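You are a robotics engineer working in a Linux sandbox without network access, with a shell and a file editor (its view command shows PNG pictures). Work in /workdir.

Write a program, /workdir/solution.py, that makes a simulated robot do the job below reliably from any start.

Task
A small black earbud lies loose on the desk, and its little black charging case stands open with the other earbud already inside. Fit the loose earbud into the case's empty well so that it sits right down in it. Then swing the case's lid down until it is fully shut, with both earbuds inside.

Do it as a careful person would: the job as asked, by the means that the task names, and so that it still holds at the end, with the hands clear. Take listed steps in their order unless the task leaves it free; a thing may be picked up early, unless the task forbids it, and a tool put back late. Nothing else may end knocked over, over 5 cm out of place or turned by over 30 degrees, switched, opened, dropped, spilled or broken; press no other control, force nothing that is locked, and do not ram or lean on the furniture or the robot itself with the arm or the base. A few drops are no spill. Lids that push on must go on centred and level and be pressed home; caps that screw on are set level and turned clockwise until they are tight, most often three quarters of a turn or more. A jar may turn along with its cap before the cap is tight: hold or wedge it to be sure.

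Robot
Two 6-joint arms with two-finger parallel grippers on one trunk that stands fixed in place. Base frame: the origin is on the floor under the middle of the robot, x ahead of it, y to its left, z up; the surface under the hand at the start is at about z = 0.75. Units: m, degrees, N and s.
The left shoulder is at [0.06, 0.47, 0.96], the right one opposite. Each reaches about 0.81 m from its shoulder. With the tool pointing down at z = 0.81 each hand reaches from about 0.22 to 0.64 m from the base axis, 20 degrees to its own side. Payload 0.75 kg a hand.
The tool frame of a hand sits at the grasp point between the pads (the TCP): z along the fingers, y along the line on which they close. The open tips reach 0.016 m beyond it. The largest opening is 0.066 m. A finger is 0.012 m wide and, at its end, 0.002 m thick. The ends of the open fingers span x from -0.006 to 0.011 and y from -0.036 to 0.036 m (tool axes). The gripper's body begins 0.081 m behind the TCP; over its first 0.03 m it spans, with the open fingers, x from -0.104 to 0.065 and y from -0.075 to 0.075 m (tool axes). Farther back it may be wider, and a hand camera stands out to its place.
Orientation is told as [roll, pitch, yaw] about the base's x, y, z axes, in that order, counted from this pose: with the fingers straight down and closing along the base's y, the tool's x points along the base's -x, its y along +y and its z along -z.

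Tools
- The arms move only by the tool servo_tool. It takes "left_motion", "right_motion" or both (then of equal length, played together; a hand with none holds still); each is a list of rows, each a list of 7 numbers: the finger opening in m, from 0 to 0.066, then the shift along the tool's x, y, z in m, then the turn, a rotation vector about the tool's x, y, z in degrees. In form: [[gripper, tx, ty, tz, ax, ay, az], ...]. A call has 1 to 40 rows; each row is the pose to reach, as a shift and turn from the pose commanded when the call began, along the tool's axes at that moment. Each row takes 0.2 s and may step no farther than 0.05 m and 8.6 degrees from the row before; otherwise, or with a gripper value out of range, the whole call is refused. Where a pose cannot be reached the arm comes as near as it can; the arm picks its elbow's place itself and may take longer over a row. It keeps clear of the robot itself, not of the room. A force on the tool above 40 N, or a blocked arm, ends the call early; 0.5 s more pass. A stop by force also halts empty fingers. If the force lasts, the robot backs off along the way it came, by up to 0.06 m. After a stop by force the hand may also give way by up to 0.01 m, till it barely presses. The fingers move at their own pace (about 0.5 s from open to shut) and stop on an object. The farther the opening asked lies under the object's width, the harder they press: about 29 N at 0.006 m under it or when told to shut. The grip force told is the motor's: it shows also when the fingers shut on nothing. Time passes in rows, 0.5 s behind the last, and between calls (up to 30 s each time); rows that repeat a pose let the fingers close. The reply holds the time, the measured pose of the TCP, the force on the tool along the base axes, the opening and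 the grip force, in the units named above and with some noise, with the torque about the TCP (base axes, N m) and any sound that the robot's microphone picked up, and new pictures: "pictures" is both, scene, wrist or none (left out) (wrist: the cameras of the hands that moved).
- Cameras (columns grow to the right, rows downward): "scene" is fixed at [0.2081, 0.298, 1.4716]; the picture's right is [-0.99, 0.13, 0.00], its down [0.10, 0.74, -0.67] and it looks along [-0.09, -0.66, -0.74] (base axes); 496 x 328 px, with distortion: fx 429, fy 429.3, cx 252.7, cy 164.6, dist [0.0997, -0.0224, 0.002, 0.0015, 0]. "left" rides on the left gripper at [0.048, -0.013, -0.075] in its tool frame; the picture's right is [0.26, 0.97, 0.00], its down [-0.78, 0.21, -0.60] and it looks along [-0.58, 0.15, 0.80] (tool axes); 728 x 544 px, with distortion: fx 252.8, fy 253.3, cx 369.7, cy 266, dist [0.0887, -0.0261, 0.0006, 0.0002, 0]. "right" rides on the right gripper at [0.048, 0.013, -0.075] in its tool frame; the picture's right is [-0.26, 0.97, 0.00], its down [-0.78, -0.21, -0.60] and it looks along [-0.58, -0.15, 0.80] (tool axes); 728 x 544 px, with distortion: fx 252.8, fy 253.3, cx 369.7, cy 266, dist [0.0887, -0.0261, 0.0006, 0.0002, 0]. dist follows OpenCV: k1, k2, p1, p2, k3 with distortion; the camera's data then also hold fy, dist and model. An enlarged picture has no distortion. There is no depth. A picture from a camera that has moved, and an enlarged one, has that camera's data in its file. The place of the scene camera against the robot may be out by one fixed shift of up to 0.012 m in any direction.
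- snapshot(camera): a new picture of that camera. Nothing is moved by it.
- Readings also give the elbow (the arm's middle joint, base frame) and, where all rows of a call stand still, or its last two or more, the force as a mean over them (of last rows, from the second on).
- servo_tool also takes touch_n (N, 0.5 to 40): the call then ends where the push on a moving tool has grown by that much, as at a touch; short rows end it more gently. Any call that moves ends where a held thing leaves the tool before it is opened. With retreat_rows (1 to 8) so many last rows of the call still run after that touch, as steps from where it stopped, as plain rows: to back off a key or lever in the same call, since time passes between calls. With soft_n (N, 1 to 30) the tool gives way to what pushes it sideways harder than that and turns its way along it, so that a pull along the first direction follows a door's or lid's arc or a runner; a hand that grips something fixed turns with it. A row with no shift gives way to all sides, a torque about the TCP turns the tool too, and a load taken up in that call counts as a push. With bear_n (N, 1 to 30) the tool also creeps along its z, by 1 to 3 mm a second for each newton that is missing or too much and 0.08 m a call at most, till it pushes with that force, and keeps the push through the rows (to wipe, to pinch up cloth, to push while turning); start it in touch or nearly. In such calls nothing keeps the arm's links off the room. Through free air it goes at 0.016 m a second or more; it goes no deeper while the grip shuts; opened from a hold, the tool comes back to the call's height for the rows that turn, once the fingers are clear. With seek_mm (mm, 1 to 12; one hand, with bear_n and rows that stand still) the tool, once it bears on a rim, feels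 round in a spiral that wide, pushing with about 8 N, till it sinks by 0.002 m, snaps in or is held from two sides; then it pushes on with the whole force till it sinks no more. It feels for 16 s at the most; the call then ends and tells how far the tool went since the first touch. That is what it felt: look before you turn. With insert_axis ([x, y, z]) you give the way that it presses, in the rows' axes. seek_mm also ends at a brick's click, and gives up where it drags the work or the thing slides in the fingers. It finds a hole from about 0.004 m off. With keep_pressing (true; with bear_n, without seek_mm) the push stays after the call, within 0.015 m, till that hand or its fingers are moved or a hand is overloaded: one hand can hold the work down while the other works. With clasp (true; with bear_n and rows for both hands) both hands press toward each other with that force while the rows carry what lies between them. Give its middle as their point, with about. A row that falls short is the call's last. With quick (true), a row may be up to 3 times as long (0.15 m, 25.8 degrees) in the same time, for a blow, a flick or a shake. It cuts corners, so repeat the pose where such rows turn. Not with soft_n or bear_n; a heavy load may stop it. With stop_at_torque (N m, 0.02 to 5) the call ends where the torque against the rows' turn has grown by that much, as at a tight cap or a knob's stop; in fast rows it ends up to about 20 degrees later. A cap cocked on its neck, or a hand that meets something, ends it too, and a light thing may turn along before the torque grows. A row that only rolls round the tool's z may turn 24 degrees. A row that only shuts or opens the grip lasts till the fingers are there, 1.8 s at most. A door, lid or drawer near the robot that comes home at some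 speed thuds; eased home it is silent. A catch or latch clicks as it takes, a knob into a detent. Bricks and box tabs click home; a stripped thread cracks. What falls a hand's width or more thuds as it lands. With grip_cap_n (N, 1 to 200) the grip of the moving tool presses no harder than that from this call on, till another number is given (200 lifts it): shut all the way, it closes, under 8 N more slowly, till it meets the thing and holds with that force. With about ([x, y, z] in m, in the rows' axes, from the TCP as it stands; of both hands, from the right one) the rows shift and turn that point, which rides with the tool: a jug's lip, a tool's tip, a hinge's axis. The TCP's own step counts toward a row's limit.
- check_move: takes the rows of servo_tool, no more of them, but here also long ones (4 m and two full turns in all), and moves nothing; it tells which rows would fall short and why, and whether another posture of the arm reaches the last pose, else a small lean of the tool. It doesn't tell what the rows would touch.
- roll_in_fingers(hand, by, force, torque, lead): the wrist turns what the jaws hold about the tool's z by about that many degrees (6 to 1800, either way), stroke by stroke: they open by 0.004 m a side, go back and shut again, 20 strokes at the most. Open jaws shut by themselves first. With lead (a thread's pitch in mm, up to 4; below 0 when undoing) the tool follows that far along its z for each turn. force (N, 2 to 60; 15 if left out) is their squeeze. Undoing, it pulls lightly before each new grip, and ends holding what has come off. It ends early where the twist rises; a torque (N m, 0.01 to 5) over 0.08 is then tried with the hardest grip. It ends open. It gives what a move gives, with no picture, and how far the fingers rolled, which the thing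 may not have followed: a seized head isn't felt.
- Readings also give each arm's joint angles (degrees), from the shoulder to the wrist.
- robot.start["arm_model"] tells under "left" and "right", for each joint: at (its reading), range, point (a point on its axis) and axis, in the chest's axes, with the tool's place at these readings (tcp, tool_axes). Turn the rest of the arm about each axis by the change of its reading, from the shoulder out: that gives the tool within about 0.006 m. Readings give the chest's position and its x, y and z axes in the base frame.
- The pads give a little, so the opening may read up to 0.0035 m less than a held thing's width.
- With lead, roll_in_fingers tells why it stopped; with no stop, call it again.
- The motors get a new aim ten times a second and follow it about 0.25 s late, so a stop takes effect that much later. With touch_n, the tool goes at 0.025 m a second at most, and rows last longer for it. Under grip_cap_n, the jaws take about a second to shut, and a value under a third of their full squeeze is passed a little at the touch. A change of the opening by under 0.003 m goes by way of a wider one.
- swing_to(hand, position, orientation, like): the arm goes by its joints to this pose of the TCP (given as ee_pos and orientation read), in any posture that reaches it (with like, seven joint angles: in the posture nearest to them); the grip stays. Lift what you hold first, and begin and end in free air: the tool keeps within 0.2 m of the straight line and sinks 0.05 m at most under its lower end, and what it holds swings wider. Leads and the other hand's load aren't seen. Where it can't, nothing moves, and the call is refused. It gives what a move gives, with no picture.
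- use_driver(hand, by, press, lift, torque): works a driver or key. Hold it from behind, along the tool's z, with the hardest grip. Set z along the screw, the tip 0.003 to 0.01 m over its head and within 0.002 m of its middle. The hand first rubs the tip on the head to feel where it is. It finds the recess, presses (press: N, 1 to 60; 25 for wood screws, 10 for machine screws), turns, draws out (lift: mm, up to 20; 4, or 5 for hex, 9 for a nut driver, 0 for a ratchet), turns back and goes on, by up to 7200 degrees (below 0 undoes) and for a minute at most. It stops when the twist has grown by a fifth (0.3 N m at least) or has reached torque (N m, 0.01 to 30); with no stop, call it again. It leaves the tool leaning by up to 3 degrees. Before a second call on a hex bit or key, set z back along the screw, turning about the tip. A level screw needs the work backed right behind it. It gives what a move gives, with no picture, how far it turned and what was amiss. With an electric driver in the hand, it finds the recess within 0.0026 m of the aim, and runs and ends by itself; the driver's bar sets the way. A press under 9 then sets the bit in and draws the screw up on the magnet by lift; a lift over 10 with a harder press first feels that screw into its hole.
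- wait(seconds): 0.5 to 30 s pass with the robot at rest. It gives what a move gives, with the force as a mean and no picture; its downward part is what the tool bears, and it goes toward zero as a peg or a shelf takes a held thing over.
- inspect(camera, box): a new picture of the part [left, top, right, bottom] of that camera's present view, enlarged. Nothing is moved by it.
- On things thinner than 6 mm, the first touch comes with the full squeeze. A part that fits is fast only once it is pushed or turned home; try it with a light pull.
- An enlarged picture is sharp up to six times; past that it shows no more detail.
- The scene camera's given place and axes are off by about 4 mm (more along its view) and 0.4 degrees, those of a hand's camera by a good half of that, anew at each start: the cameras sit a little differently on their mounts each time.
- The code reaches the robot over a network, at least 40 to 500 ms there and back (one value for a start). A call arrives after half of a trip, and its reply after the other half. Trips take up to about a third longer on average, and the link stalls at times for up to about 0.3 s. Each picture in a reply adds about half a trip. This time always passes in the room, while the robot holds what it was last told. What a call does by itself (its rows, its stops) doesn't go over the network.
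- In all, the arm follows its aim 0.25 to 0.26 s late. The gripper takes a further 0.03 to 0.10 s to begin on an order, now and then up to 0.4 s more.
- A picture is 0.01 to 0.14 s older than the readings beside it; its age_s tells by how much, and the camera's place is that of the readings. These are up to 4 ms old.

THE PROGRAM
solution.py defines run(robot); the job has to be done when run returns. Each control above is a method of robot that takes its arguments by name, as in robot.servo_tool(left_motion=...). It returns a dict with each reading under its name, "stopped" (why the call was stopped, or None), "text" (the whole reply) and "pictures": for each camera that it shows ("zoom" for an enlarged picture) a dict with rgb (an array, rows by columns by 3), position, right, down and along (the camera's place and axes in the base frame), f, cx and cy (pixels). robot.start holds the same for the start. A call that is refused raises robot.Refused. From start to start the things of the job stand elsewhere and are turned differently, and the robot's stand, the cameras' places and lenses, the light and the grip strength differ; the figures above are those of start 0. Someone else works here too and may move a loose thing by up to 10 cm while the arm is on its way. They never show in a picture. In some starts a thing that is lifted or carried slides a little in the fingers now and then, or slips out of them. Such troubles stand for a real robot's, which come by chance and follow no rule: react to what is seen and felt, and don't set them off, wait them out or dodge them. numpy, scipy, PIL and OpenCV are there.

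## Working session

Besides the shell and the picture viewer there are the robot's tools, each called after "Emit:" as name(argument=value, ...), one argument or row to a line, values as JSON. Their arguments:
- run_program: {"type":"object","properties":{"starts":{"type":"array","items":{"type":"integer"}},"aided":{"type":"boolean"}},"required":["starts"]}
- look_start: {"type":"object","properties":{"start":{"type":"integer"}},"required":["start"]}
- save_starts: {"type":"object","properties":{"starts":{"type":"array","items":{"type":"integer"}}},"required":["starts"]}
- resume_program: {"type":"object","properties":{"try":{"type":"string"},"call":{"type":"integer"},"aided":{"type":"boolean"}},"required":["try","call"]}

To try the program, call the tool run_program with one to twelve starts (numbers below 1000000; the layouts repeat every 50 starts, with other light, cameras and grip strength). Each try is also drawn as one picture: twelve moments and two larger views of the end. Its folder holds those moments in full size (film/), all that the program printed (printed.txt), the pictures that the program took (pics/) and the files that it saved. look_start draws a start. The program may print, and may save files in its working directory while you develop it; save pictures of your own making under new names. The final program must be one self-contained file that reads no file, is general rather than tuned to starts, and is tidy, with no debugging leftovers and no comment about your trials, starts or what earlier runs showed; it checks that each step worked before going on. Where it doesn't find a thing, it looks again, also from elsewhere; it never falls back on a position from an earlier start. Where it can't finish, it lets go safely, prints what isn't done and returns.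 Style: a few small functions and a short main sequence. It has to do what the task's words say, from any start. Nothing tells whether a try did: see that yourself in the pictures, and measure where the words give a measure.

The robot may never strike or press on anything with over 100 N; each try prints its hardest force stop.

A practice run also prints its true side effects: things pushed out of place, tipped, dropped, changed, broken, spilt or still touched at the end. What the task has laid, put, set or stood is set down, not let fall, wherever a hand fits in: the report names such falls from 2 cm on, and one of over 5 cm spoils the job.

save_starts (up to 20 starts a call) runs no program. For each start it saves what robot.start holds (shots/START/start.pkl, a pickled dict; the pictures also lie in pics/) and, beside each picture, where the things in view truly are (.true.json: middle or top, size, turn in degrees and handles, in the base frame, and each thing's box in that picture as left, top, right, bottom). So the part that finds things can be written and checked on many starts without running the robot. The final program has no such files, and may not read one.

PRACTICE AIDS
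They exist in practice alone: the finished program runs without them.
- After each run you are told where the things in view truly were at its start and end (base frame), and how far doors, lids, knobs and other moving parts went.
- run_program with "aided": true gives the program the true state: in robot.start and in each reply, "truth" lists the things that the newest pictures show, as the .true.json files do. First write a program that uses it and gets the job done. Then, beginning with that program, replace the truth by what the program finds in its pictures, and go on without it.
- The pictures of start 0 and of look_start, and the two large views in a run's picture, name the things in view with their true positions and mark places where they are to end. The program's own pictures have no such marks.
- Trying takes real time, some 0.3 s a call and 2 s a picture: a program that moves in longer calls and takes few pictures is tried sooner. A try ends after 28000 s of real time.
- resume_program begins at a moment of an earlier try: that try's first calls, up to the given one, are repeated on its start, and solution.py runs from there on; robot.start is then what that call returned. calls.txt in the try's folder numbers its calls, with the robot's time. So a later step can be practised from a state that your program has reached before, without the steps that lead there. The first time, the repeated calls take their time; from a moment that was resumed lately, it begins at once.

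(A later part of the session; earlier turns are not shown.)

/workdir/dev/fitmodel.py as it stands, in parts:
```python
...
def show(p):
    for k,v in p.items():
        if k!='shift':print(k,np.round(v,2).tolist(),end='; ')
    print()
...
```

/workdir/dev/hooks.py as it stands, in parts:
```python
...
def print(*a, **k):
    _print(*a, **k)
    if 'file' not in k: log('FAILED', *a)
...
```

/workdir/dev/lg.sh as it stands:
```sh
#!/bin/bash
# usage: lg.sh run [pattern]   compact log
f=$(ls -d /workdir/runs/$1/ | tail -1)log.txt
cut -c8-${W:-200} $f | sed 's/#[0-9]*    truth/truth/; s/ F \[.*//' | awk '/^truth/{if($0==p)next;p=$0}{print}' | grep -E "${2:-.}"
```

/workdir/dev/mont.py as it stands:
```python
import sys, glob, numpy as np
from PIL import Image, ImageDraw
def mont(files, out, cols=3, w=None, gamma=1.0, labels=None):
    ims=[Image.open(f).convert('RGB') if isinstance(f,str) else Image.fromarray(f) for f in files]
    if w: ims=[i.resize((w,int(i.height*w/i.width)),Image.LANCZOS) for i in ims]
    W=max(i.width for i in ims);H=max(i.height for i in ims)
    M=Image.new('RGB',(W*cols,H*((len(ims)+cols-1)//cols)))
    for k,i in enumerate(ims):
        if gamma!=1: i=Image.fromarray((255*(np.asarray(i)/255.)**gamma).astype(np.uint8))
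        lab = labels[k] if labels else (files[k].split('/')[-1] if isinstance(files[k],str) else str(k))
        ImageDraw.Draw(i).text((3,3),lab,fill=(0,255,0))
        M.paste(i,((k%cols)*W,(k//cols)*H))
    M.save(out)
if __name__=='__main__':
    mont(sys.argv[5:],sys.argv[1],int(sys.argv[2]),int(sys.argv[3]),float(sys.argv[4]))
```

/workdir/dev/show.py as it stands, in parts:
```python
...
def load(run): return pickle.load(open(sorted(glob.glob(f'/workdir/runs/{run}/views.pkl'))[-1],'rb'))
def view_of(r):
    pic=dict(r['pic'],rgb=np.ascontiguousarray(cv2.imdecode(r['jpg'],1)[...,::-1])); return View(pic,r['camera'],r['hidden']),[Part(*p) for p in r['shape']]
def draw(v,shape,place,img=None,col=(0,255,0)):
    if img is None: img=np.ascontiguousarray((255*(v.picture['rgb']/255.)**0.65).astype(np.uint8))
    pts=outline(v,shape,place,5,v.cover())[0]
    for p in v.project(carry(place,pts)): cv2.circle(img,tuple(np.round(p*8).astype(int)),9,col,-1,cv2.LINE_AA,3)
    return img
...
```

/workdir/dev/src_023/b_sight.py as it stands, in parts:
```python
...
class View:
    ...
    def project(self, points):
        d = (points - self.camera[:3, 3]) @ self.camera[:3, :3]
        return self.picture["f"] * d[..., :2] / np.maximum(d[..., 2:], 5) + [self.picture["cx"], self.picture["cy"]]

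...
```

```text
truly, at the start (base frame, m): left earbud middle [0.239, 0.085, 0.759], turned -1.0 degrees; left earbud well top [0.28, -0.135, 0.754], turned -88.0 degrees; earbud case lid middle [0.309, -0.15, 0.784], turned to 105.0 degrees (shut 0.0, open 105.0); keyboard right alt key middle [0.389, -0.01, 0.759], slid to -0.0 (shut 0.0, open 0.002); keyboard space key middle [0.393, 0.064, 0.759], slid to -0.0 (shut 0.0, open 0.002); keyboard comma key middle [0.409, 0.016, 0.759], slid to -0.0 (shut 0.0, open 0.002); keyboard m key middle [0.41, 0.035, 0.759], slid to -0.0 (shut 0.0, open 0.002); keyboard dot key middle [0.408, -0.002, 0.759], slid to -0.0 (shut 0.0, open 0.002); keyboard n key middle [0.411, 0.053, 0.759], slid to -0.0 (shut 0.0, open 0.002); keyboard slash key middle [0.407, -0.021, 0.759], slid to -0.0 (shut 0.0, open 0.002); keyboard b key middle [0.412, 0.072, 0.759], slid to -0.0 (shut 0.0, open 0.002); keyboard menu key middle [0.387, -0.038, 0.759], slid to -0.0 (shut 0.0, open 0.002); keyboard k key middle [0.428, 0.025, 0.759], slid to -0.0 (shut 0.0, open 0.002); keyboard l key middle [0.427, 0.006, 0.759], slid to -0.0 (shut 0.0, open 0.002); keyboard j key middle [0.429, 0.043, 0.759], slid to -0.0 (shut 0.0, open 0.002); keyboard semicolon key middle [0.426, -0.012, 0.759], slid to -0.0 (shut 0.0, open 0.002)
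truly, at the end (base frame, m): left earbud middle [0.228, 0.063, 0.759], turned -60.0 degrees; left earbud well top [0.28, -0.135, 0.754], turned -88.0 degrees; earbud case lid middle [0.309, -0.15, 0.784], turned to 105.0 degrees (shut 0.0, open 105.0); cord sleeve middle [0.316, 0.349, 0.758], turned -87.0 degrees; keyboard control key middle [0.4, 0.184, 0.759], slid to -0.0 (shut 0.0, open 0.002); upper mouse button middle [0.474, -0.408, 0.813], slid to -0.0 (shut 0.0, open 0.001); keyboard function key middle [0.398, 0.158, 0.759], slid to -0.0 (shut 0.0, open 0.002); keyboard shift key middle [0.418, 0.176, 0.759], slid to -0.0 (shut 0.0, open 0.002); headphone lead middle [0.403, 0.353, 0.758]; upright mouse middle [0.448, -0.395, 0.792], turned -102.0 degrees; keyboard alt key middle [0.397, 0.135, 0.759], slid to -0.0 (shut 0.0, open 0.002); keyboard caps lock key middle [0.437, 0.179, 0.759], slid to -0.0 (shut 0.0, open 0.002); keyboard z key middle [0.416, 0.146, 0.759], slid to -0.0 (shut 0.0, open 0.002); keyboard keypad enter key middle [0.387, -0.209, 0.759], slid to -0.0 (shut 0.0, open 0.002); keyboard a key middle [0.435, 0.154, 0.759], slid to -0.0 (shut 0.0, open 0.002); keyboard x key middle [0.415, 0.127, 0.759], slid to -0.0 (shut 0.0, open 0.002)
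truly, parts that move: earbud case lid turns from 0 (shut) to 105 (open) degrees: 105 at the start, 105 to 105 on the way, 105 at the end; keyboard right alt key slides from 0 (shut) to 2 (open) mm: -0 at the start, -0 to -0 on the way, -0 at the end; keyboard space key slides from 0 (shut) to 2 (open) mm: -0 at the start, -0 to -0 on the way, -0 at the end; keyboard comma key slides from 0 (shut) to 2 (open) mm: -0 at the start, -0 to -0 on the way, -0 at the end; keyboard m key slides from 0 (shut) to 2 (open) mm: -0 at the start, -0 to -0 on the way, -0 at the end; keyboard dot key slides from 0 (shut) to 2 (open) mm: -0 at the start, -0 to -0 on the way, -0 at the end; keyboard n key slides from 0 (shut) to 2 (open) mm: -0 at the start, -0 to -0 on the way, -0 at the end; keyboard slash key slides from 0 (shut) to 2 (open) mm: -0 at the start, -0 to -0 on the way, -0 at the end
Trouble: the hand does not come to rest over the earbud
Trouble: the earbud is not to be found
Trouble: the earbud is not to be found
Trouble: the earbud is not to be found
Trouble: the earbud is not to be found
Trouble: the earbud is not to be found
Trouble: the earbud is not to be found
Not done: the earbud is not in its well and the lid is not shut

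start 124: the program ran to its end; ended at 145 s after 68 calls; force stops 0; side effects: none; picture: runs/024_start124/film.png
truly, at the start (base frame, m): left earbud middle [0.293, 0.026, 0.759], turned -159.0 degrees; left earbud well top [0.28, -0.135, 0.754], turned -88.0 degrees; earbud case lid middle [0.309, -0.15, 0.784], turned to 105.0 degrees (shut 0.0, open 105.0); right earbud middle [0.28, -0.165, 0.763], turned -90.0 degrees; keyboard keypad enter key middle [0.387, -0.209, 0.759], slid to -0.0 (shut 0.0, open 0.002); keyboard keypad dot key middle [0.379, -0.19, 0.759], slid to -0.0 (shut 0.0, open 0.002); earbud case middle [0.28, -0.15, 0.759], turned -90.0 degrees; keyboard keypad three key middle [0.397, -0.191, 0.759], slid to -0.0 (shut 0.0, open 0.002); upper mouse button middle [0.474, -0.408, 0.813], slid to -0.0 (shut 0.0, open 0.001); upright mouse middle [0.448, -0.395, 0.792], turned -102.0 degrees; keyboard keypad plus key middle [0.424, -0.211, 0.759], slid to -0.0 (shut 0.0, open 0.002); keyboard keypad zero key middle [0.38, -0.163, 0.759], slid to -0.0 (shut 0.0, open 0.002); keyboard keypad six key middle [0.416, -0.192, 0.759], slid to -0.0 (shut 0.0, open 0.002); keyboard keypad two key middle [0.398, -0.173, 0.759], slid to -0.0 (shut 0.0, open 0.002); mouse mat middle [0.446, -0.363, 0.751], turned -94.0 degrees; lower mouse button middle [0.471, -0.421, 0.791], slid to -0.0 (shut 0.0, open 0.001)
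truly, at the end (base frame, m): left earbud middle [0.276, -0.135, 0.763], turned -90.0 degrees; left earbud well top [0.276, -0.134, 0.754], turned -88.0 degrees; earbud case lid middle [0.275, -0.149, 0.777], turned to -0.0 degrees (shut 0.0, open 105.0); cord sleeve middle [0.316, 0.349, 0.758], turned -87.0 degrees; upper mouse button middle [0.474, -0.408, 0.813], slid to -0.0 (shut 0.0, open 0.001); keyboard control key middle [0.4, 0.184, 0.759], slid to -0.0 (shut 0.0, open 0.002); upright mouse middle [0.448, -0.395, 0.792], turned -102.0 degrees; keyboard function key middle [0.398, 0.158, 0.759], slid to -0.0 (shut 0.0, open 0.002); keyboard shift key middle [0.418, 0.176, 0.759], slid to -0.0 (shut 0.0, open 0.002); keyboard keypad enter key middle [0.387, -0.209, 0.759], slid to -0.0 (shut 0.0, open 0.002); headphone lead middle [0.403, 0.353, 0.758]; keyboard alt key middle [0.397, 0.135, 0.759], slid to -0.0 (shut 0.0, open 0.002); lower mouse button middle [0.471, -0.421, 0.791], slid to -0.0 (shut 0.0, open 0.001); keyboard caps lock key middle [0.437, 0.179, 0.759], slid to -0.0 (shut 0.0, open 0.002); keyboard z key middle [0.416, 0.146, 0.759], slid to -0.0 (shut 0.0, open 0.002); mouse mat middle [0.446, -0.363, 0.751], turned -94.0 degrees
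truly, parts that move: earbud case lid turns from 0 (shut) to 105 (open) degrees: 105 at the start, -0 to 105 on the way, -0 at the end; keyboard keypad enter key slides from 0 (shut) to 2 (open) mm: -0 at the start, -0 to -0 on the way, -0 at the end; keyboard keypad dot key slides from 0 (shut) to 2 (open) mm: -0 at the start, -0 to -0 on the way, -0 at the end; keyboard keypad three key slides from 0 (shut) to 2 (open) mm: -0 at the start, -0 to -0 on the way, -0 at the end; upper mouse button slides from 0 (shut) to 1 (open) mm: -0 at the start, -0 to -0 on the way, -0 at the end; keyboard keypad plus key slides from 0 (shut) to 2 (open) mm: -0 at the start, -0 to -0 on the way, -0 at the end; keyboard keypad zero key slides from 0 (shut) to 2 (open) mm: -0 at the start, -0 to -0 on the way, -0 at the end; keyboard keypad six key slides from 0 (shut) to 2 (open) mm: -0 at the start, -0 to -0 on the way, -0 at the end

start 126: the program ran to its end; ended at 148 s after 78 calls; force stops 0; side effects: none; picture: runs/024_start126/film.png
truly, at the start (base frame, m): left earbud middle [0.249, -0.051, 0.759], turned 132.0 degrees; left earbud well top [0.28, -0.135, 0.754], turned -88.0 degrees; earbud case lid middle [0.309, -0.15, 0.784], turned to 105.0 degrees (shut 0.0, open 105.0); keyboard right alt key middle [0.389, -0.01, 0.759], slid to -0.0 (shut 0.0, open 0.002); keyboard menu key middle [0.387, -0.038, 0.759], slid to -0.0 (shut 0.0, open 0.002); keyboard right control key middle [0.386, -0.066, 0.759], slid to -0.0 (shut 0.0, open 0.002); keyboard slash key middle [0.407, -0.021, 0.759], slid to -0.0 (shut 0.0, open 0.002); keyboard dot key middle [0.408, -0.002, 0.759], slid to -0.0 (shut 0.0, open 0.002); keyboard left arrow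 key middle [0.384, -0.093, 0.759], slid to -0.0 (shut 0.0, open 0.002); keyboard right shift key middle [0.405, -0.055, 0.759], slid to -0.0 (shut 0.0, open 0.002); keyboard comma key middle [0.409, 0.016, 0.759], slid to -0.0 (shut 0.0, open 0.002); keyboard space key middle [0.393, 0.064, 0.759], slid to -0.0 (shut 0.0, open 0.002); keyboard m key middle [0.41, 0.035, 0.759], slid to -0.0 (shut 0.0, open 0.002); keyboard down arrow key middle [0.383, -0.112, 0.759], slid to -0.0 (shut 0.0, open 0.002); earbud case middle [0.28, -0.15, 0.759], turned -90.0 degrees; keyboard quote key middle [0.425, -0.031, 0.759], slid to -0.0 (shut 0.0, open 0.002)
truly, at the end (base frame, m): left earbud middle [0.277, -0.135, 0.763], turned -89.0 degrees; left earbud well top [0.277, -0.134, 0.754], turned -87.0 degrees; earbud case lid middle [0.277, -0.149, 0.777], turned to -0.0 degrees (shut 0.0, open 105.0); upper mouse button middle [0.474, -0.408, 0.813], slid to -0.0 (shut 0.0, open 0.001); cord sleeve middle [0.316, 0.349, 0.758], turned -87.0 degrees; upright mouse middle [0.448, -0.395, 0.792], turned -102.0 degrees; keyboard keypad enter key middle [0.387, -0.209, 0.759], slid to -0.0 (shut 0.0, open 0.002); mouse mat middle [0.446, -0.363, 0.751], turned -94.0 degrees; headphone lead middle [0.403, 0.353, 0.758]; keyboard keypad dot key middle [0.379, -0.19, 0.759], slid to -0.0 (shut 0.0, open 0.002); keyboard x key middle [0.415, 0.127, 0.759], slid to -0.0 (shut 0.0, open 0.002); keyboard keypad plus key middle [0.424, -0.211, 0.759], slid to -0.0 (shut 0.0, open 0.002); keyboard keypad three key middle [0.397, -0.191, 0.759], slid to -0.0 (shut 0.0, open 0.002); keyboard s key middle [0.434, 0.135, 0.759], slid to -0.0 (shut 0.0, open 0.002); right earbud middle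 [0.276, -0.164, 0.763], turned -90.0 degrees; keyboard keypad six key middle [0.416, -0.193, 0.759], slid to -0.0 (shut 0.0, open 0.002)
truly, parts that move: earbud case lid turns from 0 (shut) to 105 (open) degrees: 105 at the start, -0 to 105 on the way, -0 at the end; keyboard right alt key slides from 0 (shut) to 2 (open) mm: -0 at the start, -0 to -0 on the way, -0 at the end; keyboard menu key slides from 0 (shut) to 2 (open) mm: -0 at the start, -0 to -0 on the way, -0 at the end; keyboard right control key slides from 0 (shut) to 2 (open) mm: -0 at the start, -0 to -0 on the way, -0 at the end; keyboard slash key slides from 0 (shut) to 2 (open) mm: -0 at the start, -0 to -0 on the way, -0 at the end; keyboard dot key slides from 0 (shut) to 2 (open) mm: -0 at the start, -0 to -0 on the way, -0 at the end; keyboard left arrow key slides from 0 (shut) to 2 (open) mm: -0 at the start, -0 to -0 on the way, -0 at the end; keyboard right shift key slides from 0 (shut) to 2 (open) mm: -0 at the start, -0 to -0 on the way, -0 at the end

start 127: the program ran to its end; ended at 179 s after 102 calls; force stops 0; side effects: none; picture: runs/024_start127/film.png
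truly, at the start (base frame, m): left earbud middle [0.285, -0.089, 0.759], turned -93.0 degrees; left earbud well top [0.28, -0.135, 0.754], turned -88.0 degrees; earbud case lid middle [0.309, -0.15, 0.784], turned to 105.0 degrees (shut 0.0, open 105.0); upper mouse button middle [0.474, -0.408, 0.813], slid to -0.0 (shut 0.0, open 0.001); upright mouse middle [0.448, -0.395, 0.792], turned -102.0 degrees; keyboard keypad enter key middle [0.387, -0.209, 0.759], slid to -0.0 (shut 0.0, open 0.002); mouse mat middle [0.446, -0.363, 0.751], turned -94.0 degrees; keyboard keypad dot key middle [0.379, -0.19, 0.759], slid to -0.0 (shut 0.0, open 0.002); keyboard keypad plus key middle [0.424, -0.211, 0.759], slid to -0.0 (shut 0.0, open 0.002); keyboard keypad three key middle [0.397, -0.191, 0.759], slid to -0.0 (shut 0.0, open 0.002); keyboard right alt key middle [0.389, -0.01, 0.759], slid to -0.0 (shut 0.0, open 0.002); right earbud middle [0.28, -0.165, 0.763], turned -90.0 degrees; left monitor middle [0.535, -0.027, 1.23], turned to -0.0 degrees (shut 0.0, open 14.0); keyboard keypad six key middle [0.416, -0.192, 0.759], slid to -0.0 (shut 0.0, open 0.002); keyboard space key middle [0.393, 0.064, 0.759], slid to -0.0 (shut 0.0, open 0.002); keyboard menu key middle [0.387, -0.038, 0.759], slid to -0.0 (shut 0.0, open 0.002)
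truly, at the end (base frame, m): left earbud middle [0.273, -0.135, 0.763], turned -88.0 degrees; left earbud well top [0.274, -0.134, 0.754], turned -87.0 degrees; earbud case lid middle [0.274, -0.149, 0.777], turned to -0.0 degrees (shut 0.0, open 105.0); cord sleeve middle [0.316, 0.349, 0.758], turned -87.0 degrees; upper mouse button middle [0.474, -0.408, 0.813], slid to -0.0 (shut 0.0, open 0.001); keyboard control key middle [0.4, 0.184, 0.759], slid to -0.0 (shut 0.0, open 0.002); upright mouse middle [0.448, -0.395, 0.792], turned -102.0 degrees; keyboard function key middle [0.398, 0.158, 0.759], slid to -0.0 (shut 0.0, open 0.002); headphone lead middle [0.403, 0.353, 0.758]; keyboard shift key middle [0.418, 0.176, 0.759], slid to -0.0 (shut 0.0, open 0.002); keyboard keypad enter key middle [0.387, -0.209, 0.759], slid to -0.0 (shut 0.0, open 0.002); keyboard alt key middle [0.397, 0.135, 0.759], slid to -0.0 (shut 0.0, open 0.002); keyboard caps lock key middle [0.437, 0.179, 0.759], slid to -0.0 (shut 0.0, open 0.002); mouse mat middle [0.446, -0.363, 0.751], turned -94.0 degrees; keyboard z key middle [0.416, 0.146, 0.759], slid to -0.0 (shut 0.0, open 0.002); keyboard keypad dot key middle [0.379, -0.19, 0.759], slid to -0.0 (shut 0.0, open 0.002)
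truly, parts that move: earbud case lid turns from 0 (shut) to 105 (open) degrees: 105 at the start, -0 to 105 on the way, -0 at the end; upper mouse button slides from 0 (shut) to 1 (open) mm: -0 at the start, -0 to -0 on the way, -0 at the end; keyboard keypad enter key slides from 0 (shut) to 2 (open) mm: -0 at the start, -0 to -0 on the way, -0 at the end; keyboard keypad dot key slides from 0 (shut) to 2 (open) mm: -0 at the start, -0 to -0 on the way, -0 at the end; keyboard keypad plus key slides from 0 (shut) to 2 (open) mm: -0 at the start, -0 to -0 on the way, -0 at the end; keyboard keypad three key slides from 0 (shut) to 2 (open) mm: -0 at the start, -0 to -0 on the way, -0 at the end; keyboard right alt key slides from 0 (shut) to 2 (open) mm: -0 at the start, -0 to -0 on the way, -0 at the end; left monitor turns from 0 (shut) to 14 (open) degrees: -0 at the start, -0 to -0 on the way, -0 at the end

start 128: the program ran to its end; ended at 112 s after 63 calls; force stops 0; side effects: none; picture: runs/024_start128/film.png
truly, at the start (base frame, m): left earbud middle [0.22, 0.05, 0.759], turned -80.0 degrees; left earbud well top [0.28, -0.135, 0.754], turned -88.0 degrees; earbud case lid middle [0.309, -0.15, 0.784], turned to 105.0 degrees (shut 0.0, open 105.0); upper mouse button middle [0.474, -0.408, 0.813], slid to -0.0 (shut 0.0, open 0.001); upright mouse middle [0.448, -0.395, 0.792], turned -102.0 degrees; lower mouse button middle [0.471, -0.421, 0.791], slid to -0.0 (shut 0.0, open 0.001); mouse mat middle [0.446, -0.363, 0.751], turned -94.0 degrees; keyboard keypad enter key middle [0.387, -0.209, 0.759], slid to -0.0 (shut 0.0, open 0.002); keyboard keypad dot key middle [0.379, -0.19, 0.759], slid to -0.0 (shut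 0.0, open 0.002); keyboard keypad plus key middle [0.424, -0.211, 0.759], slid to -0.0 (shut 0.0, open 0.002); keyboard keypad three key middle [0.397, -0.191, 0.759], slid to -0.0 (shut 0.0, open 0.002); right earbud middle [0.28, -0.165, 0.763], turned -90.0 degrees; keyboard keypad six key middle [0.416, -0.192, 0.759], slid to -0.0 (shut 0.0, open 0.002); keyboard keypad two key middle [0.398, -0.173, 0.759], slid to -0.0 (shut 0.0, open 0.002); keyboard keypad minus key middle [0.452, -0.213, 0.759], slid to -0.0 (shut 0.0, open 0.002); keyboard keypad zero key middle [0.38, -0.163, 0.759], slid to -0.0 (shut 0.0, open 0.002)
truly, at the end (base frame, m): left earbud middle [0.276, -0.135, 0.763], turned -89.0 degrees; left earbud well top [0.277, -0.134, 0.754], turned -87.0 degrees; earbud case lid middle [0.277, -0.149, 0.777], turned to -0.0 degrees (shut 0.0, open 105.0); cord sleeve middle [0.316, 0.349, 0.758], turned -87.0 degrees; keyboard control key middle [0.4, 0.184, 0.759], slid to -0.0 (shut 0.0, open 0.002); upright mouse middle [0.448, -0.395, 0.792], turned -102.0 degrees; keyboard function key middle [0.398, 0.158, 0.759], slid to -0.0 (shut 0.0, open 0.002); keyboard shift key middle [0.418, 0.176, 0.759], slid to -0.0 (shut 0.0, open 0.002); keyboard alt key middle [0.397, 0.135, 0.759], slid to -0.0 (shut 0.0, open 0.002); headphone lead middle [0.403, 0.353, 0.758]; keyboard keypad enter key middle [0.387, -0.209, 0.759], slid to -0.0 (shut 0.0, open 0.002); keyboard caps lock key middle [0.437, 0.179, 0.759], slid to -0.0 (shut 0.0, open 0.002); keyboard z key middle [0.416, 0.146, 0.759], slid to -0.0 (shut 0.0, open 0.002); mouse mat middle [0.446, -0.363, 0.751], turned -94.0 degrees; keyboard keypad dot key middle [0.379, -0.19, 0.759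], slid to -0.0 (shut 0.0, open 0.002); keyboard a key middle [0.435, 0.154, 0.759], slid to -0.0 (shut 0.0, open 0.002)
truly, parts that move: earbud case lid turns from 0 (shut) to 105 (open) degrees: 105 at the start, -0 to 105 on the way, -0 at the end; upper mouse button slides from 0 (shut) to 1 (open) mm: -0 at the start, -0 to -0 on the way, -0 at the end; lower mouse button slides from 0 (shut) to 1 (open) mm: -0 at the start, -0 to -0 on the way, -0 at the end; keyboard keypad enter key slides from 0 (shut) to 2 (open) mm: -0 at the start, -0 to -0 on the way, -0 at the end; keyboard keypad dot key slides from 0 (shut) to 2 (open) mm: -0 at the start, -0 to -0 on the way, -0 at the end; keyboard keypad plus key slides from 0 (shut) to 2 (open) mm: -0 at the start, -0 to -0 on the way, -0 at the end; keyboard keypad three key slides from 0 (shut) to 2 (open) mm: -0 at the start, -0 to -0 on the way, -0 at the end; keyboard keypad six key slides from 0 (shut) to 2 (open) mm: -0 at the start, -0 to -0 on the way, -0 at the end

start 130: the program crashed; ended at 0 s after 0 calls; force stops 0; side effects: none; picture: runs/024_start130/film.png
truly, at the start (base frame, m): left earbud middle [0.264, -0.041, 0.759], turned -58.0 degrees; left earbud well top [0.23, -0.185, 0.754], turned -88.0 degrees; earbud case lid middle [0.259, -0.2, 0.784], turned to 105.0 degrees (shut 0.0, open 105.0); keyboard n key middle [0.361, 0.003, 0.759], slid to -0.0 (shut 0.0, open 0.002); keyboard m key middle [0.36, -0.015, 0.759], slid to -0.0 (shut 0.0, open 0.002); keyboard space key middle [0.343, 0.014, 0.759], slid to -0.0 (shut 0.0, open 0.002); keyboard j key middle [0.379, -0.007, 0.759], slid to -0.0 (shut 0.0, open 0.002); keyboard b key middle [0.362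, 0.022, 0.759], slid to -0.0 (shut 0.0, open 0.002); keyboard comma key middle [0.359, -0.034, 0.759], slid to -0.0 (shut 0.0, open 0.002); keyboard h key middle [0.38, 0.011, 0.759], slid to -0.0 (shut 0.0, open 0.002); keyboard k key middle [0.378, -0.025, 0.759], slid to -0.0 (shut 0.0, open 0.002); keyboard keypad enter key middle [0.337, -0.259, 0.759], slid to -0.0 (shut 0.0, open 0.002); keyboard g key middle [0.381, 0.03, 0.759], slid to -0.0 (shut 0.0, open 0.002); keyboard u key middle [0.398, -0.003, 0.759], slid to -0.0 (shut 0.0, open 0.002); keyboard v key middle [0.363, 0.04, 0.759], slid to -0.0 (shut 0.0, open 0.002); keyboard l key middle [0.377, -0.044, 0.759], slid to -0.0 (shut 0.0, open 0.002)
truly, at the end (base frame, m): left earbud middle [0.264, -0.041, 0.759], turned -58.0 degrees; left earbud well top [0.23, -0.185, 0.754], turned -88.0 degrees; earbud case lid middle [0.259, -0.2, 0.784], turned to 105.0 degrees (shut 0.0, open 105.0); keyboard n key middle [0.361, 0.003, 0.759], slid to -0.0 (shut 0.0, open 0.002); keyboard m key middle [0.36, -0.015, 0.759], slid to -0.0 (shut 0.0, open 0.002); keyboard space key middle [0.343, 0.014, 0.759], slid to -0.0 (shut 0.0, open 0.002); keyboard j key middle [0.379, -0.007, 0.759], slid to -0.0 (shut 0.0, open 0.002); keyboard b key middle [0.362, 0.022, 0.759], slid to -0.0 (shut 0.0, open 0.002); keyboard comma key middle [0.359, -0.034, 0.759], slid to -0.0 (shut 0.0, open 0.002); keyboard h key middle [0.38, 0.011, 0.759], slid to -0.0 (shut 0.0, open 0.002); keyboard k key middle [0.378, -0.025, 0.759], slid to -0.0 (shut 0.0, open 0.002); keyboard keypad enter key middle [0.337, -0.259, 0.759], slid to -0.0 (shut 0.0, open 0.002); keyboard g key middle [0.381, 0.03, 0.759], slid to -0.0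 (shut 0.0, open 0.002); keyboard u key middle [0.398, -0.003, 0.759], slid to -0.0 (shut 0.0, open 0.002); keyboard v key middle [0.363, 0.04, 0.759], slid to -0.0 (shut 0.0, open 0.002); keyboard l key middle [0.377, -0.044, 0.759], slid to -0.0 (shut 0.0, open 0.002)
truly, parts that move: earbud case lid turns from 0 (shut) to 105 (open) degrees: 105 at the start, 105 to 105 on the way, 105 at the end; keyboard n key slides from 0 (shut) to 2 (open) mm: -0 at the start, -0 to -0 on the way, -0 at the end; keyboard m key slides from 0 (shut) to 2 (open) mm: -0 at the start, -0 to -0 on the way, -0 at the end; keyboard space key slides from 0 (shut) to 2 (open) mm: -0 at the start, -0 to -0 on the way, -0 at the end; keyboard j key slides from 0 (shut) to 2 (open) mm: -0 at the start, -0 to -0 on the way, -0 at the end; keyboard b key slides from 0 (shut) to 2 (open) mm: -0 at the start, -0 to -0 on the way, -0 at the end; keyboard comma key slides from 0 (shut) to 2 (open) mm: -0 at the start, -0 to -0 on the way, -0 at the end; keyboard h key slides from 0 (shut) to 2 (open) mm: -0 at the start, -0 to -0 on the way, -0 at the end
Traceback (most recent call last):
  File "solution.py", line 892, in run
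    try: _run(_Robot(robot))
         ~~~~^^^^^^^^^^^^^^^
  File "solution.py", line 805, in run
    right, left = Hand(robot, "right"), Hand(robot, "left")
                                        ~~~~^^^^^^^^^^^^^^^
  File "solution.py", line 389, in __init__
    self.note(robot.start)
    ~~~~~~~~~^^^^^^^^^^^^^
  File "solution.py", line 408, in note
    self.joints = self.arm.solve(self.tool, self.joints)
                  ~~~~~~~~~~~~~~^^^^^^^^^^^^^^^^^^^^^^^^
  File "solution.py", line 375, in solve
    raise Failed("a place is out of the arm's reach")
<run_path>.Failed: a place is out of the arm's reach
```

```bash
cd /workdir && W=170 dev/lg.sh 024_start122 | awk '/FAILED/{n++} n<2' | grep -v '^#[0-9]* check' | cut -c1-135 | sed -n '14,75p'; python3 - <<'EOF'
import pickle,glob,numpy as np
for f in sorted(glob.glob('shots/*/start.pkl'),key=lambda f:int(f.split('/')[1])):
    s=pickle.load(open(f,'rb'))
    if f.split('/')[1] in('30','21'): print(f, s['left_ee_pos'], s['left_orientation'], s['left_joint angles'], s['arm_model']['left']['at'], s['right_joint angles'])
EOF
ls shots | tr '\n' ' '
```

```text
#10 locate v7 6 share 0.82 [282.2 -151.6 742.1 | 0.1 -0.1 -90.0] vs guess [-1.2 -0.0 0.4 | 0.1 -0.0 0.1]
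#11 locate v8 3 share 0.36 [281.3 -135.4 793.5 | 2.8 -33.7 -83.3] vs guess [-1.2 -0.8 47.4 | 23.5 -20.0 4.3]
#11 in well None
#12 move r [270.0 -30.0 900.0 | yaw 0.0 tilt 15.0] d 148.3 err [-0.11 -0.13 -1.33] [-0.24  0.03 -0.03]
#12 opening 66 -> 66.0 0.0 [269.9 -30.1 898.7 | yaw -0.1 tilt 15.0]
#13 search v9 3 3.7s 0.73 [243.8 79.5 750.0 | 0.0 0.0 0.0] 0.53 [186.3 -148.0 750.0 | 0.0 0.0 180.0] 0.52 [212.0 -114.7 750.0 | 0.0 0.0
#13 locate v10 3 share 0.92 [242.4 84.1 738.5 | 0.3 0.4 -2.1] vs guess [-1.5 4.6 -11.5 | 0.3 0.4 -2.1]
#13 locate v11 3 share 0.63 [183.2 -153.7 737.5 | 2.4 -6.7 177.3] vs guess [3.2 5.7 -12.5 | -4.3 -1.6 -2.6]
#13 locate v12 3 share 0.64 [206.8 -126.1 725.5 | -4.0 14.2 88.1] vs guess [-9.6 8.0 -24.5 | 8.0 10.8 -16.4]
#14 locate v13 3 share 0.94 [242.6 83.5 740.0 | 0.1 -0.4 -2.0] vs guess [0.2 -0.6 1.5 | -0.2 -0.8 0.1]
#15 opening 26.0 -> 26.200000000000003 0.1 [270.9 -30.2 899.7 | yaw -0.1 tilt 15.2]
#15 opening 26.0 -> 26.200000000000003 0.1 [270.9 -30.2 899.7 | yaw -0.1 tilt 15.2]
#16 other grip right ('[241.6 83.3 746.1 | yaw -47.0 tilt 12.0]', 'room 133.7')
#17 opening 26.497913395840087 -> 26.200000000000003 0.1 [271.0 -29.9 900.2 | yaw -0.1 tilt 15.2]
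#18 move r [241.6 83.3 806.1 | yaw -47.0 tilt 12.0] d 150.2 err [1.08 0.54 1.3 ] [ 0.1  -0.21  0.15]
truth ([0.239, 0.085, 0.759], -1.0, 0) None 105.0
#19 locate v14 3 share 0.93 [240.0 84.5 740.3 | -0.2 1.2 -1.8] vs guess [-1.7 1.1 0.3 | -0.2 1.2 0.3]
#20 move r [241.3 84.7 761.2 | yaw -46.8 tilt 12.0] d 46.4 err [-0.49 -0.67 -0.55] [-0.09  0.03  0.1 ]
#21 locate v15 3 share 0.94 [240.4 83.8 740.2 | -0.0 -0.4 -1.8] vs guess [-0.9 -0.9 -0.0 | 0.0 -0.4 -0.0]
#22 move r [240.2 83.8 746.2 | yaw -46.8 tilt 12.0] d 14.9 err [2.36 2.26 5.77] [ 0.53 -0.21 -0.22]
truth ([0.239, 0.087, 0.759], -2.0, 1) None 105.0
#23 locate v16 3 share 0.94 [240.4 85.7 740.2 | 0.7 -0.8 -1.9] vs guess [0.2 1.9 -0.1 | 0.7 -0.8 -0.1]
#24 move r [240.1 85.4 746.2 | yaw -46.9 tilt 12.0] d 6.6 err [2.09 1.95 5.8 ] [ 0.4  -0.01 -0.42]
truth ([0.239, 0.088, 0.759], -2.0, 1) None 105.0
#25 locate v17 3 share 0.94 [240.3 86.8 740.3 | 0.4 -0.7 -2.1] vs guess [0.1 1.4 0.0 | 0.4 -0.6 -0.2]
#26 move r [240.0 86.6 746.3 | yaw -47.1 tilt 12.0] d 6.7 err [2.54 2.91 5.73] [ 0.68 -0.13 -0.18]
truth ([0.239, 0.09, 0.759], -2.0, 1) None 105.0
#27 locate v18 3 share 0.94 [240.3 89.0 740.1 | 0.0 -0.1 -2.0] vs guess [0.2 2.4 -0.2 | 0.0 -0.1 0.1]
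#28 move r [240.3 89.0 746.1 | yaw -47.0 tilt 12.0] d 6.8 err [2.03 1.82 6.3 ] [ 0.45 -0.43 -0.12]
truth ([0.239, 0.092, 0.759], -2.0, 1) None 105.0
#29 locate v19 3 share 0.93 [240.0 90.4 740.1 | 0.2 -0.2 -1.9] vs guess [-0.4 1.3 0.0 | 0.2 -0.2 0.1]
#30 move r [239.9 90.3 746.1 | yaw -46.9 tilt 12.0] d 6.9 err [1.23 3.29 5.87] [ 1.07 -0.12 -0.31]
truth ([0.238, 0.094, 0.759], -2.0, 2) None 105.0
#31 locate v20 3 share 0.93 [239.4 93.1 740.2 | 0.5 -0.9 -2.2] vs guess [-0.6 2.8 0.1 | 0.5 -0.9 -0.3]
#32 move r [238.9 92.9 746.3 | yaw -47.2 tilt 12.0] d 6.6 err [1.38 1.33 5.95] [ 0.47  0.1  -0.01]
truth ([0.238, 0.095, 0.759], -2.0, 2) None 105.0
#33 locate v21 3 share 0.94 [238.3 93.9 740.2 | 0.1 0.0 -2.0] vs guess [-0.7 0.9 -0.0 | 0.1 0.0 0.2]
#34 move r [238.3 93.8 746.2 | yaw -47.0 tilt 12.0] d 6.7 err [1.02 1.53 6.05] [ 0.29 -0.25  0.17]
truth ([0.237, 0.096, 0.759], -2.0, 3) None 105.0
#35 locate v22 3 share 0.90 [237.3 94.9 740.7 | 0.0 -1.1 -2.0] vs guess [-1.0 1.1 0.4 | 0.0 -1.1 0.1]
#36 move r [236.9 94.9 746.8 | yaw -47.0 tilt 12.0] d 6.6 err [1.86 1.25 5.3 ] [ 0.57  0.36 -0.08]
truth ([0.236, 0.097, 0.759], -1.0, 2) None 105.0
#37 locate v23 3 share 0.92 [236.7 95.5 740.4 | 0.3 0.5 -1.8] vs guess [-0.2 0.5 -0.4 | 0.2 0.5 0.1]
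#37 FAILED Trouble: the hand does not come to rest over the earbud
#39 opening 29.4 -> 30.0 1.1 [234.4 92.1 741.8 | yaw -46.6 tilt 11.4]
#40 move r [234.4 92.1 801.8 | yaw -46.6 tilt 11.4] d 60.0 err [  0.04  -0.01 -59.89] [ 0.2  -0.07 -0.14]
#42 move r [300.0 -330.0 970.0 | yaw 0.0 tilt 0.0] d 484.2 err [ -1.76  -0.91 -13.29] [-3.04  1.11  0.4 ]
#44 move l [300.0 250.0 970.0 | yaw 0.0 tilt 0.0] d 1.4 err [-0.83  1.13 -1.1 ] [ 0.1  0.1 -0.1]
#45 move r [270.0 -190.0 900.0 | yaw 0.0 tilt 15.0] d 154.5 err [-1.66  0.66 -8.67] [-1.04  1.02  0.21]
#46 opening 66 -> 66.0 0.0 [268.6 -189.7 890.8 | yaw 0.2 tilt 15.9]
truth ([0.228, 0.063, 0.759], -60.0, 90) ([0.28, -0.15, 0.759], -90.0, 0) 105.0
#47 search v24 5 3.3s 0.49 [275.2 -156.8 750.0 | -0.0 -0.0 -90.0] 0.47 [275.2 -156.8 750.0 | 0.0 0.0 90.0] 0.42 [360.5 -195.8 750.0 | 0
#47 locate v25 6 share 0.81 [275.7 -156.9 740.6 | -3.3 0.4 -89.8] vs guess [0.2 0.5 -9.4 | -2.3 -1.9 0.2]
#47 locate v26 6 share 0.46 [274.8 -159.0 752.6 | -7.8 5.0 89.2] vs guess [-2.3 0.4 2.6 | -1.8 8.1 -0.6]
#47 locate v27 6 share 0.35 [354.9 -195.5 759.8 | -2.9 3.4 85.7] vs guess [0.3 5.6 9.8 | 0.3 4.0 -4.2]
#48 locate v28 6 share 0.81 [276.1 -157.0 740.9 | -2.7 0.2 -90.1] vs guess [0.1 0.4 0.3 | 0.5 0.3 -0.3]
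#49 move r [300.0 -138.8 801.6 | yaw -0.1 tilt 6.0] d 107.5 err [ 0.42 -0.56 -0.39] [-0.15 -0.15  0.37]
#50 locate v29 6 share 0.80 [281.0 -151.9 742.5 | -0.6 0.4 -89.9] vs guess [-1.8 1.0 0.9 | -0.6 -0.1 0.2]
#51 locate v30 3 share 0.25 [283.1 -134.8 724.4 | 26.2 -6.9 -89.5] vs guess [-2.0 1.6 -21.8 | 21.0 12.2 -1.1]
#51 in well None
#52 move r [270.0 -30.0 900.0 | yaw 0.0 tilt 15.0] d 150.3 err [ 0.41 -0.01 -0.84] [-0.25 -0.06 -0.18]
#52 opening 66 -> 66.0 0.1 [270.4 -30.0 899.2 | yaw -0.2 tilt 14.9]
shots/21/start.pkl [0.2843, -0.0518, 0.9378] [0.8, 0.4, -0.1] [66.7, 52.3, 0.0, 29.8, 0.1, 98.8, 66.6] [66.7, 52.32, 0.0, 29.78, 0.14, 98.8, 66.62] [28.9, -14.6, 0.0, 106.4, 0.0, 88.8, 28.8]
shots/30/start.pkl [0.2852, -0.0491, 0.9368] [0.8, 0.5, 0.0] [66.5, 51.1, 0.0, 32.2, 0.2, 97.5, 66.5] [66.5, 51.13, 0.0, 32.25, 0.18, 97.54, 66.46] [35.3, -29.5, 0.0, 116.7, 0.0, 93.1, 35.1]
0 1 10 11 12 13 14 15 16 17 18 19 2 20 21 22 23 24 25 26 27 28 29 3 30 31 32 33 34 35 36 37 38 39 4 5 6 7 8 9 
```

```bash
cd /workdir && grep -a 'move r' runs/024_start122/log.txt | sed -n '6,17p' | sed 's/.*#/#/' | cut -c1-170; python3 dev/show.py 024_start122 3 480 14 15 16 17 21 23
```

```text
#20 move r [241.3 84.7 761.2 | yaw -46.8 tilt 12.0] d 46.4 err [-0.49 -0.67 -0.55] [-0.09  0.03  0.1 ] F [-7.0, -14.3, -0.6]
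#22 move r [240.2 83.8 746.2 | yaw -46.8 tilt 12.0] d 14.9 err [2.36 2.26 5.77] [ 0.53 -0.21 -0.22] F [5.9, 15.3, 4.5]
#24 move r [240.1 85.4 746.2 | yaw -46.9 tilt 12.0] d 6.6 err [2.09 1.95 5.8 ] [ 0.4  -0.01 -0.42] F [-3.0, -8.7, 5.7]
#26 move r [240.0 86.6 746.3 | yaw -47.1 tilt 12.0] d 6.7 err [2.54 2.91 5.73] [ 0.68 -0.13 -0.18] F [9.0, 18.7, 7.7]
#28 move r [240.3 89.0 746.1 | yaw -47.0 tilt 12.0] d 6.8 err [2.03 1.82 6.3 ] [ 0.45 -0.43 -0.12] F [8.3, 14.1, 8.7]
#30 move r [239.9 90.3 746.1 | yaw -46.9 tilt 12.0] d 6.9 err [1.23 3.29 5.87] [ 1.07 -0.12 -0.31] F [9.6, 21.0, 10.2]
#32 move r [238.9 92.9 746.3 | yaw -47.2 tilt 12.0] d 6.6 err [1.38 1.33 5.95] [ 0.47  0.1  -0.01] F [4.9, 6.4, 11.5]
#34 move r [238.3 93.8 746.2 | yaw -47.0 tilt 12.0] d 6.7 err [1.02 1.53 6.05] [ 0.29 -0.25  0.17] F [-6.3, -20.6, 11.9]
#36 move r [236.9 94.9 746.8 | yaw -47.0 tilt 12.0] d 6.6 err [1.86 1.25 5.3 ] [ 0.57  0.36 -0.08] F [9.8, 15.6, 25.9]
#40 move r [234.4 92.1 801.8 | yaw -46.6 tilt 11.4] d 60.0 err [  0.04  -0.01 -59.89] [ 0.2  -0.07 -0.14] F [7.7, 14.7, 18.7]
#42 move r [300.0 -330.0 970.0 | yaw 0.0 tilt 0.0] d 484.2 err [ -1.76  -0.91 -13.29] [-3.04  1.11  0.4 ] F [-4.9, -1.8, 0.6]
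#45 move r [270.0 -190.0 900.0 | yaw 0.0 tilt 15.0] d 154.5 err [-1.66  0.66 -8.67] [-1.04  1.02  0.21] F [6.2, 7.4, -0.6]
```

View /tmp/m.png

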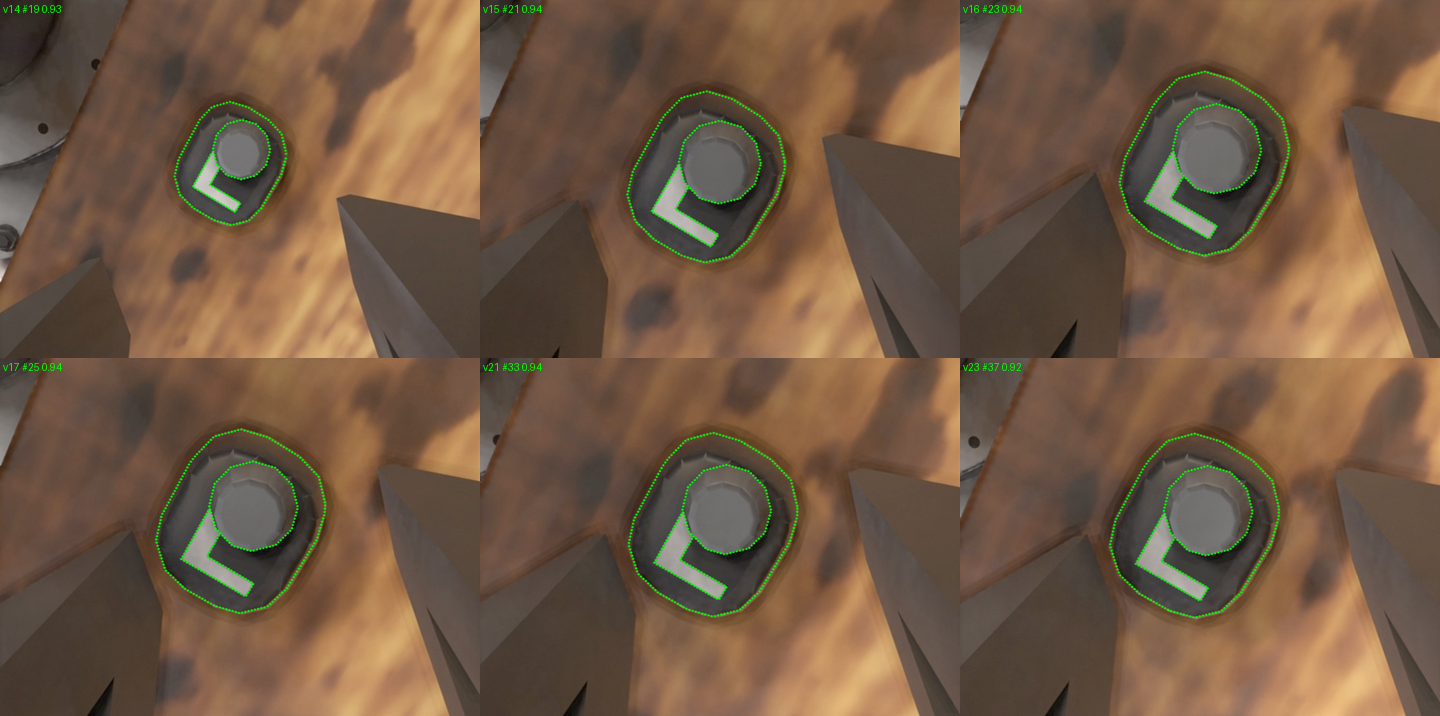

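Emit:
save_starts(
  starts=[130],
)

```text
shots/130: start.pkl, pics/000_scene.true.json, pics/000_right.true.json, pics/000_left.true.json
```

```bash
cd /workdir && W=170 dev/lg.sh 024_start122 | head -12 | cut -c1-135; cat > dev/fing.py <<'EOF'
"""usage: fing.py run v...  draws hidden solids"""
import sys; exec(open('/workdir/dev/show.py').read().split("if __name__")[0])
V=load(sys.argv[1]); ims=[];labs=[]
for k in sys.argv[2:]:
    r=V[int(k)]; v,shape=view_of(r); img=draw(v,shape,r['res'][1])
    for pts in v.hidden[:2]:
        px=v.project(pts); cv2.polylines(img,[cv2.convexHull(px.round().astype(np.int32))],True,(255,0,255),1,cv2.LINE_AA)
        cv2.polylines(img,[px[[0,1,3,2]].round().astype(np.int32)],True,(0,255,255),1,cv2.LINE_AA)
    ims.append(img); labs.append('v%s #%d'%(k,r['n']))
mont(ims,'/tmp/m.png',2,700,1.0,labs)
EOF
python3 dev/fing.py 024_start122 0 15 16 23
```

```text
#2 move l [300.0 250.0 970.0 | yaw 0.0 tilt 0.0] d 229.7 err [-0.9 -0.7 -1.8] [ 0.   0.  -0.1]
#3 move r [270.0 -190.0 900.0 | yaw 0.0 tilt 15.0] d 123.2 err [ 0.22 -1.11 -1.32] [-0.29  0.1   0.28]
#3 opening 66 -> 66.0 0.1 [270.2 -191.1 898.7 | yaw 0.2 tilt 15.1]
truth ([0.239, 0.085, 0.759], -1.0, 0) ([0.28, -0.15, 0.759], -90.0, 0) 105.0
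#4 locate v0 4 share 0.64 [269.4 -191.8 893.4 | 0.2 -165.0 0.4] vs guess [-0.2 -1.1 5.7 | 0.0 0.0 0.0]
#5 search v1 5 3.5s 0.44 [282.4 -154.9 750.0 | -0.0 -0.0 -90.0] 0.43 [282.4 -154.9 750.0 | 0.0 0.0 90.0] 0.42 [310.9 -158.0 750.0 | -0.
#5 locate v2 6 share 0.82 [284.0 -156.0 740.9 | -1.2 -1.5 -91.7] vs guess [1.1 1.6 -9.1 | 0.2 -1.7 -1.7]
#5 locate v3 6 share 0.59 [287.0 -155.5 741.2 | -7.6 -7.5 88.3] vs guess [-0.6 -4.6 -8.8 | -9.7 0.1 -1.5]
#5 locate v4 6 share 0.46 [310.3 -156.1 746.6 | -8.6 7.6 -92.0] vs guess [-1.9 -0.6 -3.4 | -10.3 -0.6 -2.3]
#6 locate v5 6 share 0.81 [284.7 -155.9 741.3 | -0.4 -1.5 -91.8] vs guess [-0.1 0.7 0.4 | 0.4 0.6 -0.1]
#7 move r [269.9 -131.4 894.0 | yaw 0.3 tilt 15.5] d 60.0 err [-0.25 -0.36 -1.04] [-0.3  -0.01  0.13]
#8 locate v6 6 share 0.80 [281.6 -153.0 741.7 | -0.3 -0.3 -91.7] vs guess [-0.3 -1.8 -0.0 | 0.0 -0.4 0.1]
```

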